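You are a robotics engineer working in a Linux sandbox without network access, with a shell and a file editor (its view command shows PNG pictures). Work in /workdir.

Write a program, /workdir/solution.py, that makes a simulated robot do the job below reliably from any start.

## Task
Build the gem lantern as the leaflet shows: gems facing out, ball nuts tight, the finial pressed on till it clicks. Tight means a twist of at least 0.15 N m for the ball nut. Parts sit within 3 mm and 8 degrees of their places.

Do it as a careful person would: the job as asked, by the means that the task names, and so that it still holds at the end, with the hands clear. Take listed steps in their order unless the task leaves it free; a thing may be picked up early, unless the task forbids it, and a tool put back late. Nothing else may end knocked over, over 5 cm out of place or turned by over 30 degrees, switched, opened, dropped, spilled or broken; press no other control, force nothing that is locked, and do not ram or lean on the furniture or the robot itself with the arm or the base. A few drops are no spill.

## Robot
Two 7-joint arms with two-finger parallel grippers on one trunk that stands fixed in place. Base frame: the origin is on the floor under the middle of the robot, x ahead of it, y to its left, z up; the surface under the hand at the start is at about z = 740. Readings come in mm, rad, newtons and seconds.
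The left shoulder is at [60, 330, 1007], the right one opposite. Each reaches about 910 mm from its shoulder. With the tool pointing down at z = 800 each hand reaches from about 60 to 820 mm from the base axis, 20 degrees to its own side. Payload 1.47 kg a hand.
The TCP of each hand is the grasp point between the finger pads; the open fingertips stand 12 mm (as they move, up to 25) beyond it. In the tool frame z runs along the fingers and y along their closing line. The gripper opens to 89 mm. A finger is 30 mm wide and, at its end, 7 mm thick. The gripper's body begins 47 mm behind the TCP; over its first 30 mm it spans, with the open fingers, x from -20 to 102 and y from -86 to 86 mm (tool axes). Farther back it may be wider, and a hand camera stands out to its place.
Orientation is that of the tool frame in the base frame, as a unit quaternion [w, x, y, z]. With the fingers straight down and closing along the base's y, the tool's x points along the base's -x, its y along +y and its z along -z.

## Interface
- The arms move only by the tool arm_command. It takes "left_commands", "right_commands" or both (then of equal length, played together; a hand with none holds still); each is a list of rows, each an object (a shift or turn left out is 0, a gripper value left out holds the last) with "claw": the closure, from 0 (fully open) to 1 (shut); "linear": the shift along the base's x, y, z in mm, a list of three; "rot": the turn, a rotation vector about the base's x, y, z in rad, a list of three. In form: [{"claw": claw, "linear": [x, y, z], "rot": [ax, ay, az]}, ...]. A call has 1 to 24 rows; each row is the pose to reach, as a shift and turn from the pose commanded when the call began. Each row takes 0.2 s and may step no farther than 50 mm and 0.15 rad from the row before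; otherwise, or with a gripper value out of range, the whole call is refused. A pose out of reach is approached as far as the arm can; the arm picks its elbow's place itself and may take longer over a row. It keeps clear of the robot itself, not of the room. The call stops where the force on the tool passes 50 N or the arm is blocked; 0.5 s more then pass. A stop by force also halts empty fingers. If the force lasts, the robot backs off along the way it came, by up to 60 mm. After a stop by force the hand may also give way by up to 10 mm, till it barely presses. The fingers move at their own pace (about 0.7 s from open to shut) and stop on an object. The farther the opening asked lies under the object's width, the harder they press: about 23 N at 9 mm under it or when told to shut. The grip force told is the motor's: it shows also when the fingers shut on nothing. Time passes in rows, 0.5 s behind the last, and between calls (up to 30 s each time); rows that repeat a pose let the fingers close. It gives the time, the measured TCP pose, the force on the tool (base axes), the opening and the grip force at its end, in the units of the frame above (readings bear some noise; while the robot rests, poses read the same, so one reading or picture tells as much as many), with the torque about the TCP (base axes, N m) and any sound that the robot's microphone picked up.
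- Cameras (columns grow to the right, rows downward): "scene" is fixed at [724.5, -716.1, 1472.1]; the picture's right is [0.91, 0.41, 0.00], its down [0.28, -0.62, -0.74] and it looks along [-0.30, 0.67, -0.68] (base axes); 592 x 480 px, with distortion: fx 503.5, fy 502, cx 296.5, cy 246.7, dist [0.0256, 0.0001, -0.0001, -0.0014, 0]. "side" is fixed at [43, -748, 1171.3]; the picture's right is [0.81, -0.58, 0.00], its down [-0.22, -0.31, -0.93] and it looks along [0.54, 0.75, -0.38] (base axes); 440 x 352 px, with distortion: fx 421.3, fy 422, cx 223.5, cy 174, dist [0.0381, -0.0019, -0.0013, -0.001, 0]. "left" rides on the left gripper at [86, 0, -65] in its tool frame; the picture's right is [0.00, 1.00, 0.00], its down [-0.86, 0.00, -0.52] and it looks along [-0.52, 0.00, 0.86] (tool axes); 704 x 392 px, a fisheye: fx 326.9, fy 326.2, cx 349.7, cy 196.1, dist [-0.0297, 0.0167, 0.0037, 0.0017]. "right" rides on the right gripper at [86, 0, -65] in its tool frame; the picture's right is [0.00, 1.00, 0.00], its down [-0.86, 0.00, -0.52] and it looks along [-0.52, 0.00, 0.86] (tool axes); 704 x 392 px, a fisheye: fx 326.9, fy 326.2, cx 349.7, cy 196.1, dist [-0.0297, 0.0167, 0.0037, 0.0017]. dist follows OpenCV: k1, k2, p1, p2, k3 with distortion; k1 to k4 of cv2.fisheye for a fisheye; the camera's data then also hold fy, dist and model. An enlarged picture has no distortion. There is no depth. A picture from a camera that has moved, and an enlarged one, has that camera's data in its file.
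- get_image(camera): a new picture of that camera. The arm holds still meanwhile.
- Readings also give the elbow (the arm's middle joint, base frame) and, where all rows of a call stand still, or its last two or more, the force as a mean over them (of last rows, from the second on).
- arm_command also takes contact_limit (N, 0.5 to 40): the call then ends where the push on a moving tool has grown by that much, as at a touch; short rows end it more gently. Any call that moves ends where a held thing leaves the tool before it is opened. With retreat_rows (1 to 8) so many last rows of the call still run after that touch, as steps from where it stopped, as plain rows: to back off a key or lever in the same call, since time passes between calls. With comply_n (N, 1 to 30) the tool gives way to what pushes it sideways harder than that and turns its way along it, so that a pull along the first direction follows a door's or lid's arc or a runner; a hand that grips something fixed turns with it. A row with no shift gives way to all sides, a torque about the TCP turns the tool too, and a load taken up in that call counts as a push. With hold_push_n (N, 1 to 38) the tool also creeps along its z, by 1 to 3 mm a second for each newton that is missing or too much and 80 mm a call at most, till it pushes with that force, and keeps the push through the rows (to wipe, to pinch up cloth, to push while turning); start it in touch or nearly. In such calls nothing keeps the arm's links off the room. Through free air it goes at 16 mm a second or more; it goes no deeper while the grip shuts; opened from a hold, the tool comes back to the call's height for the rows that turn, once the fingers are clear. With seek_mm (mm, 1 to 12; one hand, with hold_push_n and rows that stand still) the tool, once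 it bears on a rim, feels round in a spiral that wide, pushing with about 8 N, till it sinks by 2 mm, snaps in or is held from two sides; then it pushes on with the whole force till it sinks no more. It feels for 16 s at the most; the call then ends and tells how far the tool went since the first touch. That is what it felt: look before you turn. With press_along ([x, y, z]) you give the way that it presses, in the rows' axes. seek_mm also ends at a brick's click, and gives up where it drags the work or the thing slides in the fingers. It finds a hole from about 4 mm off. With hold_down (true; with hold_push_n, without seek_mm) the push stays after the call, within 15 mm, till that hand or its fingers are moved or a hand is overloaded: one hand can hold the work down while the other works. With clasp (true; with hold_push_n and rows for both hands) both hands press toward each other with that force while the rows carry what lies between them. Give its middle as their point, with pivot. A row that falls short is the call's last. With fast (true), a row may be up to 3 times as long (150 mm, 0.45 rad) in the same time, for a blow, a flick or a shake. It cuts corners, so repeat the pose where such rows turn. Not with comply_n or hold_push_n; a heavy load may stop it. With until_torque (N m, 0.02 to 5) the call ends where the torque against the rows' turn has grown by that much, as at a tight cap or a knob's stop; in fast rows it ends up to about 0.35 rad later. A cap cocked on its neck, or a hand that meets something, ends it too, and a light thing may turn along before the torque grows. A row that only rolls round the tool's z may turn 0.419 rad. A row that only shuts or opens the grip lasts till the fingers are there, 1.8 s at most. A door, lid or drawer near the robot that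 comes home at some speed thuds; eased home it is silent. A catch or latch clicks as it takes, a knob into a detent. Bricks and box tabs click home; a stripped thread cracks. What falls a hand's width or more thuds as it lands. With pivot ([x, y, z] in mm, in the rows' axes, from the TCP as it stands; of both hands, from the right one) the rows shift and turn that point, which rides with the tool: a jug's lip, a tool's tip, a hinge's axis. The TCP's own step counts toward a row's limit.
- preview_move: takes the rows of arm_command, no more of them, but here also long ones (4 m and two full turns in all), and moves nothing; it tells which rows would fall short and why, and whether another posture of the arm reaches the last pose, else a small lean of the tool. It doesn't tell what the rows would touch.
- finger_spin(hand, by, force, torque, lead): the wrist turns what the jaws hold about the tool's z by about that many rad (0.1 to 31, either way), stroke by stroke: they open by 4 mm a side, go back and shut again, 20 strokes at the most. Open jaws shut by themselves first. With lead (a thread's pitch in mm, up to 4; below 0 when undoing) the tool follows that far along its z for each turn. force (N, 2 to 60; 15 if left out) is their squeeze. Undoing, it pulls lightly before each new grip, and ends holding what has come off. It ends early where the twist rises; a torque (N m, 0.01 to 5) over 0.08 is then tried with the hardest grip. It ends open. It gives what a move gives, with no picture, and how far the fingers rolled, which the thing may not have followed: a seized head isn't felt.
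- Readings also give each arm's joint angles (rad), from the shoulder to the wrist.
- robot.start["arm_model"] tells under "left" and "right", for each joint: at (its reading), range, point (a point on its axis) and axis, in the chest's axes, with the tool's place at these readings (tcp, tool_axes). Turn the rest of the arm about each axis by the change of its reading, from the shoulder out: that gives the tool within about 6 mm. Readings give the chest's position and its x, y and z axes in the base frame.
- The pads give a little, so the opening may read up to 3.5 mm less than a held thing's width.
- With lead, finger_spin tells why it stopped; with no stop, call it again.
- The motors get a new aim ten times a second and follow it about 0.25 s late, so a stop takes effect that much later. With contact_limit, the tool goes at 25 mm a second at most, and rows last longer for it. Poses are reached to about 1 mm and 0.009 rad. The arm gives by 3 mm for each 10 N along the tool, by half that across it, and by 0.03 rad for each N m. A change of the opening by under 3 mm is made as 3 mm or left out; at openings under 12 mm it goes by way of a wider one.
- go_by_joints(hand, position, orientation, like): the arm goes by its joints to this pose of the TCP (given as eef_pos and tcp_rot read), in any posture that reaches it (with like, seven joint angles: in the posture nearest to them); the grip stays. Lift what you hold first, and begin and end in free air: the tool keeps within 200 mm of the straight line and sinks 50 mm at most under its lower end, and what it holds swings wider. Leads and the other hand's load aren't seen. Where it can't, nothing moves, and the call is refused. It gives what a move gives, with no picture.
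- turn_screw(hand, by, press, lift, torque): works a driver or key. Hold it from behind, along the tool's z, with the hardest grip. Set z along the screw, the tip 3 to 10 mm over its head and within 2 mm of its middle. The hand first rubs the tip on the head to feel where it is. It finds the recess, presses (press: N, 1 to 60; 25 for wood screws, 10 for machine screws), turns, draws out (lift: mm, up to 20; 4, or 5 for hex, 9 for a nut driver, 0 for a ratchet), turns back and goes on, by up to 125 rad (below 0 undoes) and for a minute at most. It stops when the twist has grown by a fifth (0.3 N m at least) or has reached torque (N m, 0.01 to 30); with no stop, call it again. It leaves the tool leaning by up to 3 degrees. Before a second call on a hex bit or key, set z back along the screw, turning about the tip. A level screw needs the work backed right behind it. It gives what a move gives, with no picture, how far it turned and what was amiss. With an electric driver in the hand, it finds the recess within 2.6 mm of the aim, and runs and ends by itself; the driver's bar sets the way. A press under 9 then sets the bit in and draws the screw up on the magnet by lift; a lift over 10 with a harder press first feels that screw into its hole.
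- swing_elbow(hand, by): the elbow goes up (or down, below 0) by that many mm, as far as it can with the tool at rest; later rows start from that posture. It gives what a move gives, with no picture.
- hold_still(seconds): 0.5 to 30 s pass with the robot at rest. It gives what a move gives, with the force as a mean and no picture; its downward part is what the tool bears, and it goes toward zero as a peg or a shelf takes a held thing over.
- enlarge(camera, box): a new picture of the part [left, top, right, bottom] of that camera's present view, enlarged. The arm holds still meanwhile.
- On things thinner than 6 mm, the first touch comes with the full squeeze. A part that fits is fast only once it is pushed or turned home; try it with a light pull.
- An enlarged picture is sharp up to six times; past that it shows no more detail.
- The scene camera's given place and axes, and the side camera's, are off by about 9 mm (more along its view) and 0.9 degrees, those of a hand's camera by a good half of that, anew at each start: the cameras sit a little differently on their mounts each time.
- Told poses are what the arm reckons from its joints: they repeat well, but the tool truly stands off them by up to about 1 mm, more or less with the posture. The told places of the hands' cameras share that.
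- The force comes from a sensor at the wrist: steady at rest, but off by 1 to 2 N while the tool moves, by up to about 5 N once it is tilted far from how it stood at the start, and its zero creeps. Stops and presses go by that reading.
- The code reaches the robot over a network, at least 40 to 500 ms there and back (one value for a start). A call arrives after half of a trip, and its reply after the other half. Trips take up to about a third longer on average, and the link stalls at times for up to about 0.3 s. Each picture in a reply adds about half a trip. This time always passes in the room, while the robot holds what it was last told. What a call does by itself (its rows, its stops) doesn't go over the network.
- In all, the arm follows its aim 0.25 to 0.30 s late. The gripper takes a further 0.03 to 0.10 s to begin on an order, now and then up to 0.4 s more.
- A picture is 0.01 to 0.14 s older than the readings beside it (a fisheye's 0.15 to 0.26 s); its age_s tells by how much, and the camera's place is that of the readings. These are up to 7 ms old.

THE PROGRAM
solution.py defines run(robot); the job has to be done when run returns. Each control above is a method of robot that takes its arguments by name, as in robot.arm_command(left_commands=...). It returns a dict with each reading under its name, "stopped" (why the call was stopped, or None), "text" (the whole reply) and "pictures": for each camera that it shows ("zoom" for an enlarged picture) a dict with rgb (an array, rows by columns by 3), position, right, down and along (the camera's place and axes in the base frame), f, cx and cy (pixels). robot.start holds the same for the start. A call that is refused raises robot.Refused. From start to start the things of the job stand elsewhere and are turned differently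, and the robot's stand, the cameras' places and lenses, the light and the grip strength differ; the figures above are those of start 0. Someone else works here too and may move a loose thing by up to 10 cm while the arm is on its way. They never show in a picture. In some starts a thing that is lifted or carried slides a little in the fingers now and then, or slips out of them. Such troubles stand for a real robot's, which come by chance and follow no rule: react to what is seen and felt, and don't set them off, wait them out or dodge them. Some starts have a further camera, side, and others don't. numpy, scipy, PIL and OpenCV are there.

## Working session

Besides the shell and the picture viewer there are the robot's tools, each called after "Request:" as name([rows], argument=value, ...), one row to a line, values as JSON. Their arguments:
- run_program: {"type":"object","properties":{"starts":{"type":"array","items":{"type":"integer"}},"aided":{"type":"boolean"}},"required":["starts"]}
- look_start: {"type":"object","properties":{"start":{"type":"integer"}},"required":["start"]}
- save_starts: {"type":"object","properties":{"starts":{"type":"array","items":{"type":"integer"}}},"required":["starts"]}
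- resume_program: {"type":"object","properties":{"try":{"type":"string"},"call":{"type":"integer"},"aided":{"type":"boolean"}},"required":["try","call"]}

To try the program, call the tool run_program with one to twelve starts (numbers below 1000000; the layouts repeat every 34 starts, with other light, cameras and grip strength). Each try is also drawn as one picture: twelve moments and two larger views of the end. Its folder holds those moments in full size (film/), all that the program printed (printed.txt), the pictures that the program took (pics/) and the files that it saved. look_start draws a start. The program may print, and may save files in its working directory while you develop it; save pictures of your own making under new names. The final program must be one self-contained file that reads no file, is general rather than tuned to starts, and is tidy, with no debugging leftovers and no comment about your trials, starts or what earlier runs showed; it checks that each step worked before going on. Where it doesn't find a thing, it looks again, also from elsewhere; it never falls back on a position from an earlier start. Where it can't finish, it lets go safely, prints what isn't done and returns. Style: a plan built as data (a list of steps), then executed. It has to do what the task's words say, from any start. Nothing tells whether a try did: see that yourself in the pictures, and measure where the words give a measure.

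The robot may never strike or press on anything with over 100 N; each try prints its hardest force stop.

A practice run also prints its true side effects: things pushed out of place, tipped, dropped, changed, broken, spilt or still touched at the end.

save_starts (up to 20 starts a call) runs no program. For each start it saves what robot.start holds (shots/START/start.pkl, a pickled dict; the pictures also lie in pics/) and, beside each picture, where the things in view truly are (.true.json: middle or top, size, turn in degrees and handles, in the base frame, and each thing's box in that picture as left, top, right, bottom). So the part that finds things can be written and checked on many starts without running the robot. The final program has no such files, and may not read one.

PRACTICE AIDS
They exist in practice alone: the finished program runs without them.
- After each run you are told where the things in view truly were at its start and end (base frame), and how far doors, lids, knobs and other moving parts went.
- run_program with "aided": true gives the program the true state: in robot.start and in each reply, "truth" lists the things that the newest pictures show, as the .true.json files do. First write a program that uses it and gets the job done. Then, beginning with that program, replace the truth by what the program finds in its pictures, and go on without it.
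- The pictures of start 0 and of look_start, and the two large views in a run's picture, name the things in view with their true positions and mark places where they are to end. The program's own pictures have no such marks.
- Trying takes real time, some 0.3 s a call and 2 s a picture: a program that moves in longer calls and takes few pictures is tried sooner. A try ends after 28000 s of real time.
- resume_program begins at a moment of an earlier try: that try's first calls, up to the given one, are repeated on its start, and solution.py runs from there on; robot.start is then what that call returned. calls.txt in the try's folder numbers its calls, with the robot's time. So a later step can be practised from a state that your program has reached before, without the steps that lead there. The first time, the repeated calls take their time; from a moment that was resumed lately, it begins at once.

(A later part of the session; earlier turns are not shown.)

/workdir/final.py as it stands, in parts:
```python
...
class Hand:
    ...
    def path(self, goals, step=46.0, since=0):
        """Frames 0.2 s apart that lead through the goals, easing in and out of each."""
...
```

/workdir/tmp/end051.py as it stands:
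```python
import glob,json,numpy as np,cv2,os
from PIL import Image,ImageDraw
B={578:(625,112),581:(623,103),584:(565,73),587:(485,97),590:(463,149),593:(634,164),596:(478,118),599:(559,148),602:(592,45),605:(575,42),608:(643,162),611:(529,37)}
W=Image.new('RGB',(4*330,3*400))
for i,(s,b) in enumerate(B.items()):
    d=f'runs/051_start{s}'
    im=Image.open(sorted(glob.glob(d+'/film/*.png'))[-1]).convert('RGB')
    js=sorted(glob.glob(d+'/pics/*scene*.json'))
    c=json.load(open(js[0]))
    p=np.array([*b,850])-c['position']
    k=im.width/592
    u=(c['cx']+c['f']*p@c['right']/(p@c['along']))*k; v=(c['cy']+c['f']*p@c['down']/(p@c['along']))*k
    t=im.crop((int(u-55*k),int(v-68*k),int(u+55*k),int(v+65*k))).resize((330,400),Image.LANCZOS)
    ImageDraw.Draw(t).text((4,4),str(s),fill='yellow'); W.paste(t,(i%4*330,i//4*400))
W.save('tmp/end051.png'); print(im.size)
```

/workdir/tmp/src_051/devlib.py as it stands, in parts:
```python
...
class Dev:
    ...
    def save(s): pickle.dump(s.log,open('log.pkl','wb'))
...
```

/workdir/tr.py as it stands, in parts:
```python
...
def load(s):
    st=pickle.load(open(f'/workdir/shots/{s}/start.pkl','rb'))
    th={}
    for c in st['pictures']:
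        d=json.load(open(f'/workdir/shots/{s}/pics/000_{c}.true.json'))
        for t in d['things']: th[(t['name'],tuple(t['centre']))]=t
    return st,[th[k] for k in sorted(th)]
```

```bash
cd /workdir; python3 - <<'E'
s=open('tmp/end051.py').read()
s=s.replace("k=im.width/592","k=im.height/480; ox=(im.width-592*k)/2").replace("))*k; v=","))*k+ox; v=").replace("int(u-55*k),int(v-68*k),int(u+55*k),int(v+65*k)","int(u-66*k),int(v-85*k),int(u+66*k),int(v+75*k)").replace("tmp/end051.png","tmp/end051b.png")
open('tmp/end051b.py','w').write(s)
E
python3 tmp/end051b.py; for d in runs/051_*; do echo $d $(cmp -s $d/solution.py solution.py && echo same) spins=$(grep -c finger_spin $d/calls.txt); done
```

```text
(640, 400)
runs/051_start578 same spins=12
runs/051_start581 same spins=12
runs/051_start584 same spins=12
runs/051_start587 same spins=12
runs/051_start590 same spins=12
runs/051_start593 same spins=12
runs/051_start596 same spins=12
runs/051_start599 same spins=12
runs/051_start602 same spins=12
runs/051_start605 same spins=12
runs/051_start608 same spins=12
runs/051_start611 same spins=12
```

View /workdir/tmp/end051b.png

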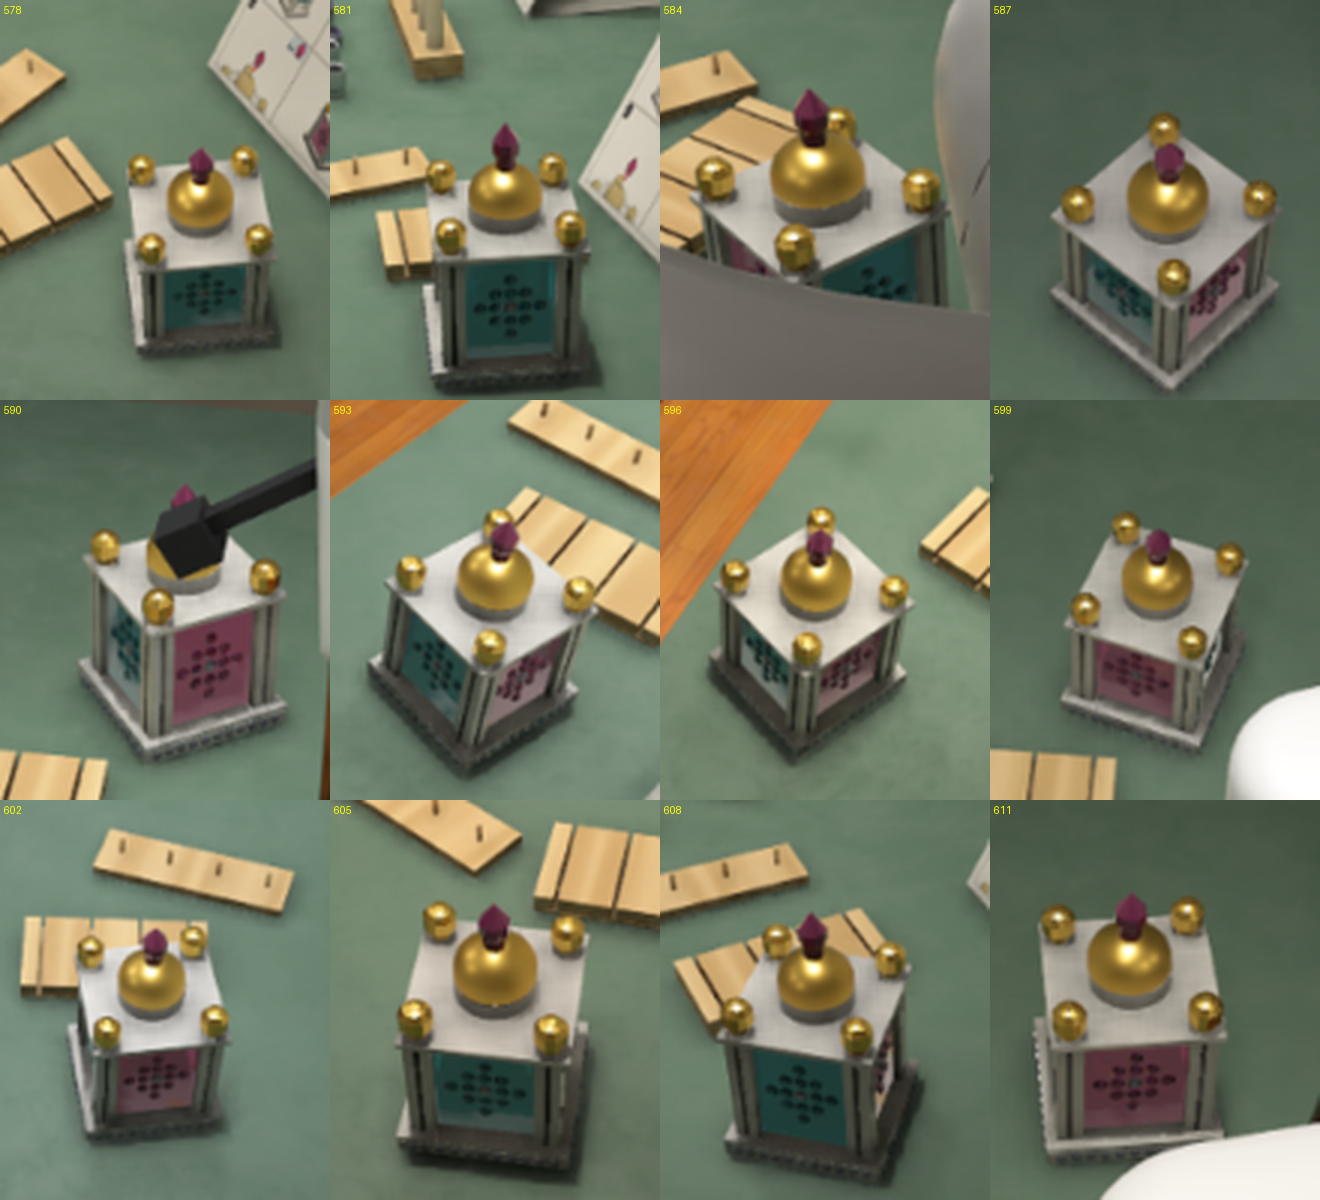

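```bash
cd /workdir; python3 - <<'E'
import glob,os,json,numpy as np
from PIL import Image,ImageDraw
d='runs/051_start590/pics'
fs=sorted(glob.glob(d+'/*.png'),key=lambda f:int(os.path.basename(f).split('_')[0]))
# the last pictures that take in the rod whose nut the true positions leave out
out=[]
for f in fs[::-1]:
    c=json.load(open(f[:-3]+'json')); p=np.array([525,138,871.])-c['position']; z=p@c['along']
    im=Image.open(f).convert('RGB'); u,v=c['cx']+c['f']*(p@c['right'])/z,c['cy']+c['f']*(p@c['down'])/z
    if z>0 and 25<u<im.width-25 and 25<v<im.height-25 and 'zoom' in f:
        D=ImageDraw.Draw(im); r=c['f']*16/z; D.ellipse([u-r,v-r,u+r,v+r],outline='red',width=3); im.thumbnail((400,400)); ImageDraw.Draw(im).text((4,4),os.path.basename(f),fill='yellow'); out.append(im)
    if len(out)==3: break
W=Image.new('RGB',(1200,400))
for i,im in enumerate(out): W.paste(im,(400*i,0))
W.save('tmp/n590.png'); print(len(fs),os.path.basename(fs[-1]))
E
cmp final.py solution.py && echo final; grep -n -i "start [0-9]\|trial\|debug\|note(" solution.py | head
```

```text
192 923_zoom.png
final
998:    def clearest(self, trial, views, but):
1000:        points, cover = apply(trial.frame, core(trial.kind.shape)), self.cover(*but)
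1002:        clear.sort(key=lambda entry: norm(entry[1].frame[:3, 3] - trial.middle) / (entry[0] + 0.01) ** 2)
1007:        kind, trial = thing.kind, Thing(thing.kind, frame)
1008:        views = self.clearest(trial, views, [thing])
1015:        fits = [self.measure(trial, [view]) for view in views]
1755:            def hardship(trial):
1756:                return min((grasp.cost for grasp in grasps(self.hands, trial, built)), default=np.inf)
```

View /workdir/tmp/n590.png

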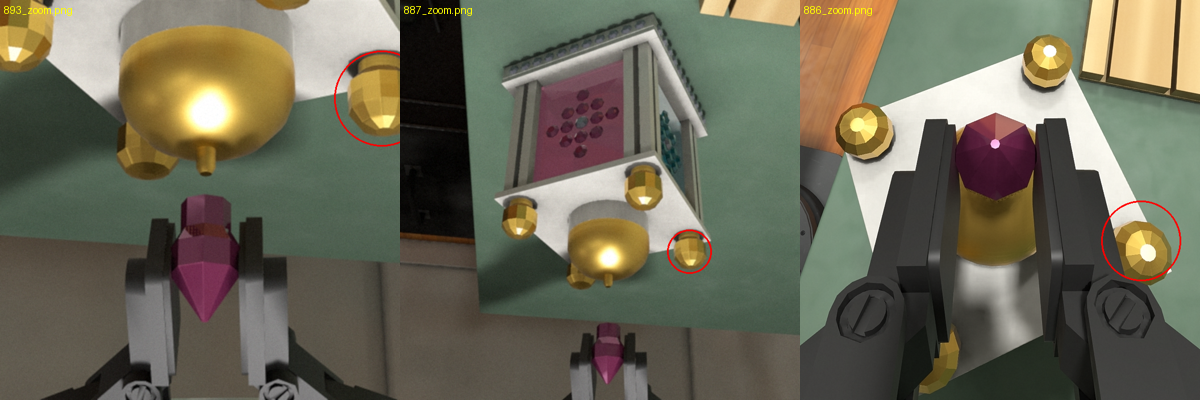

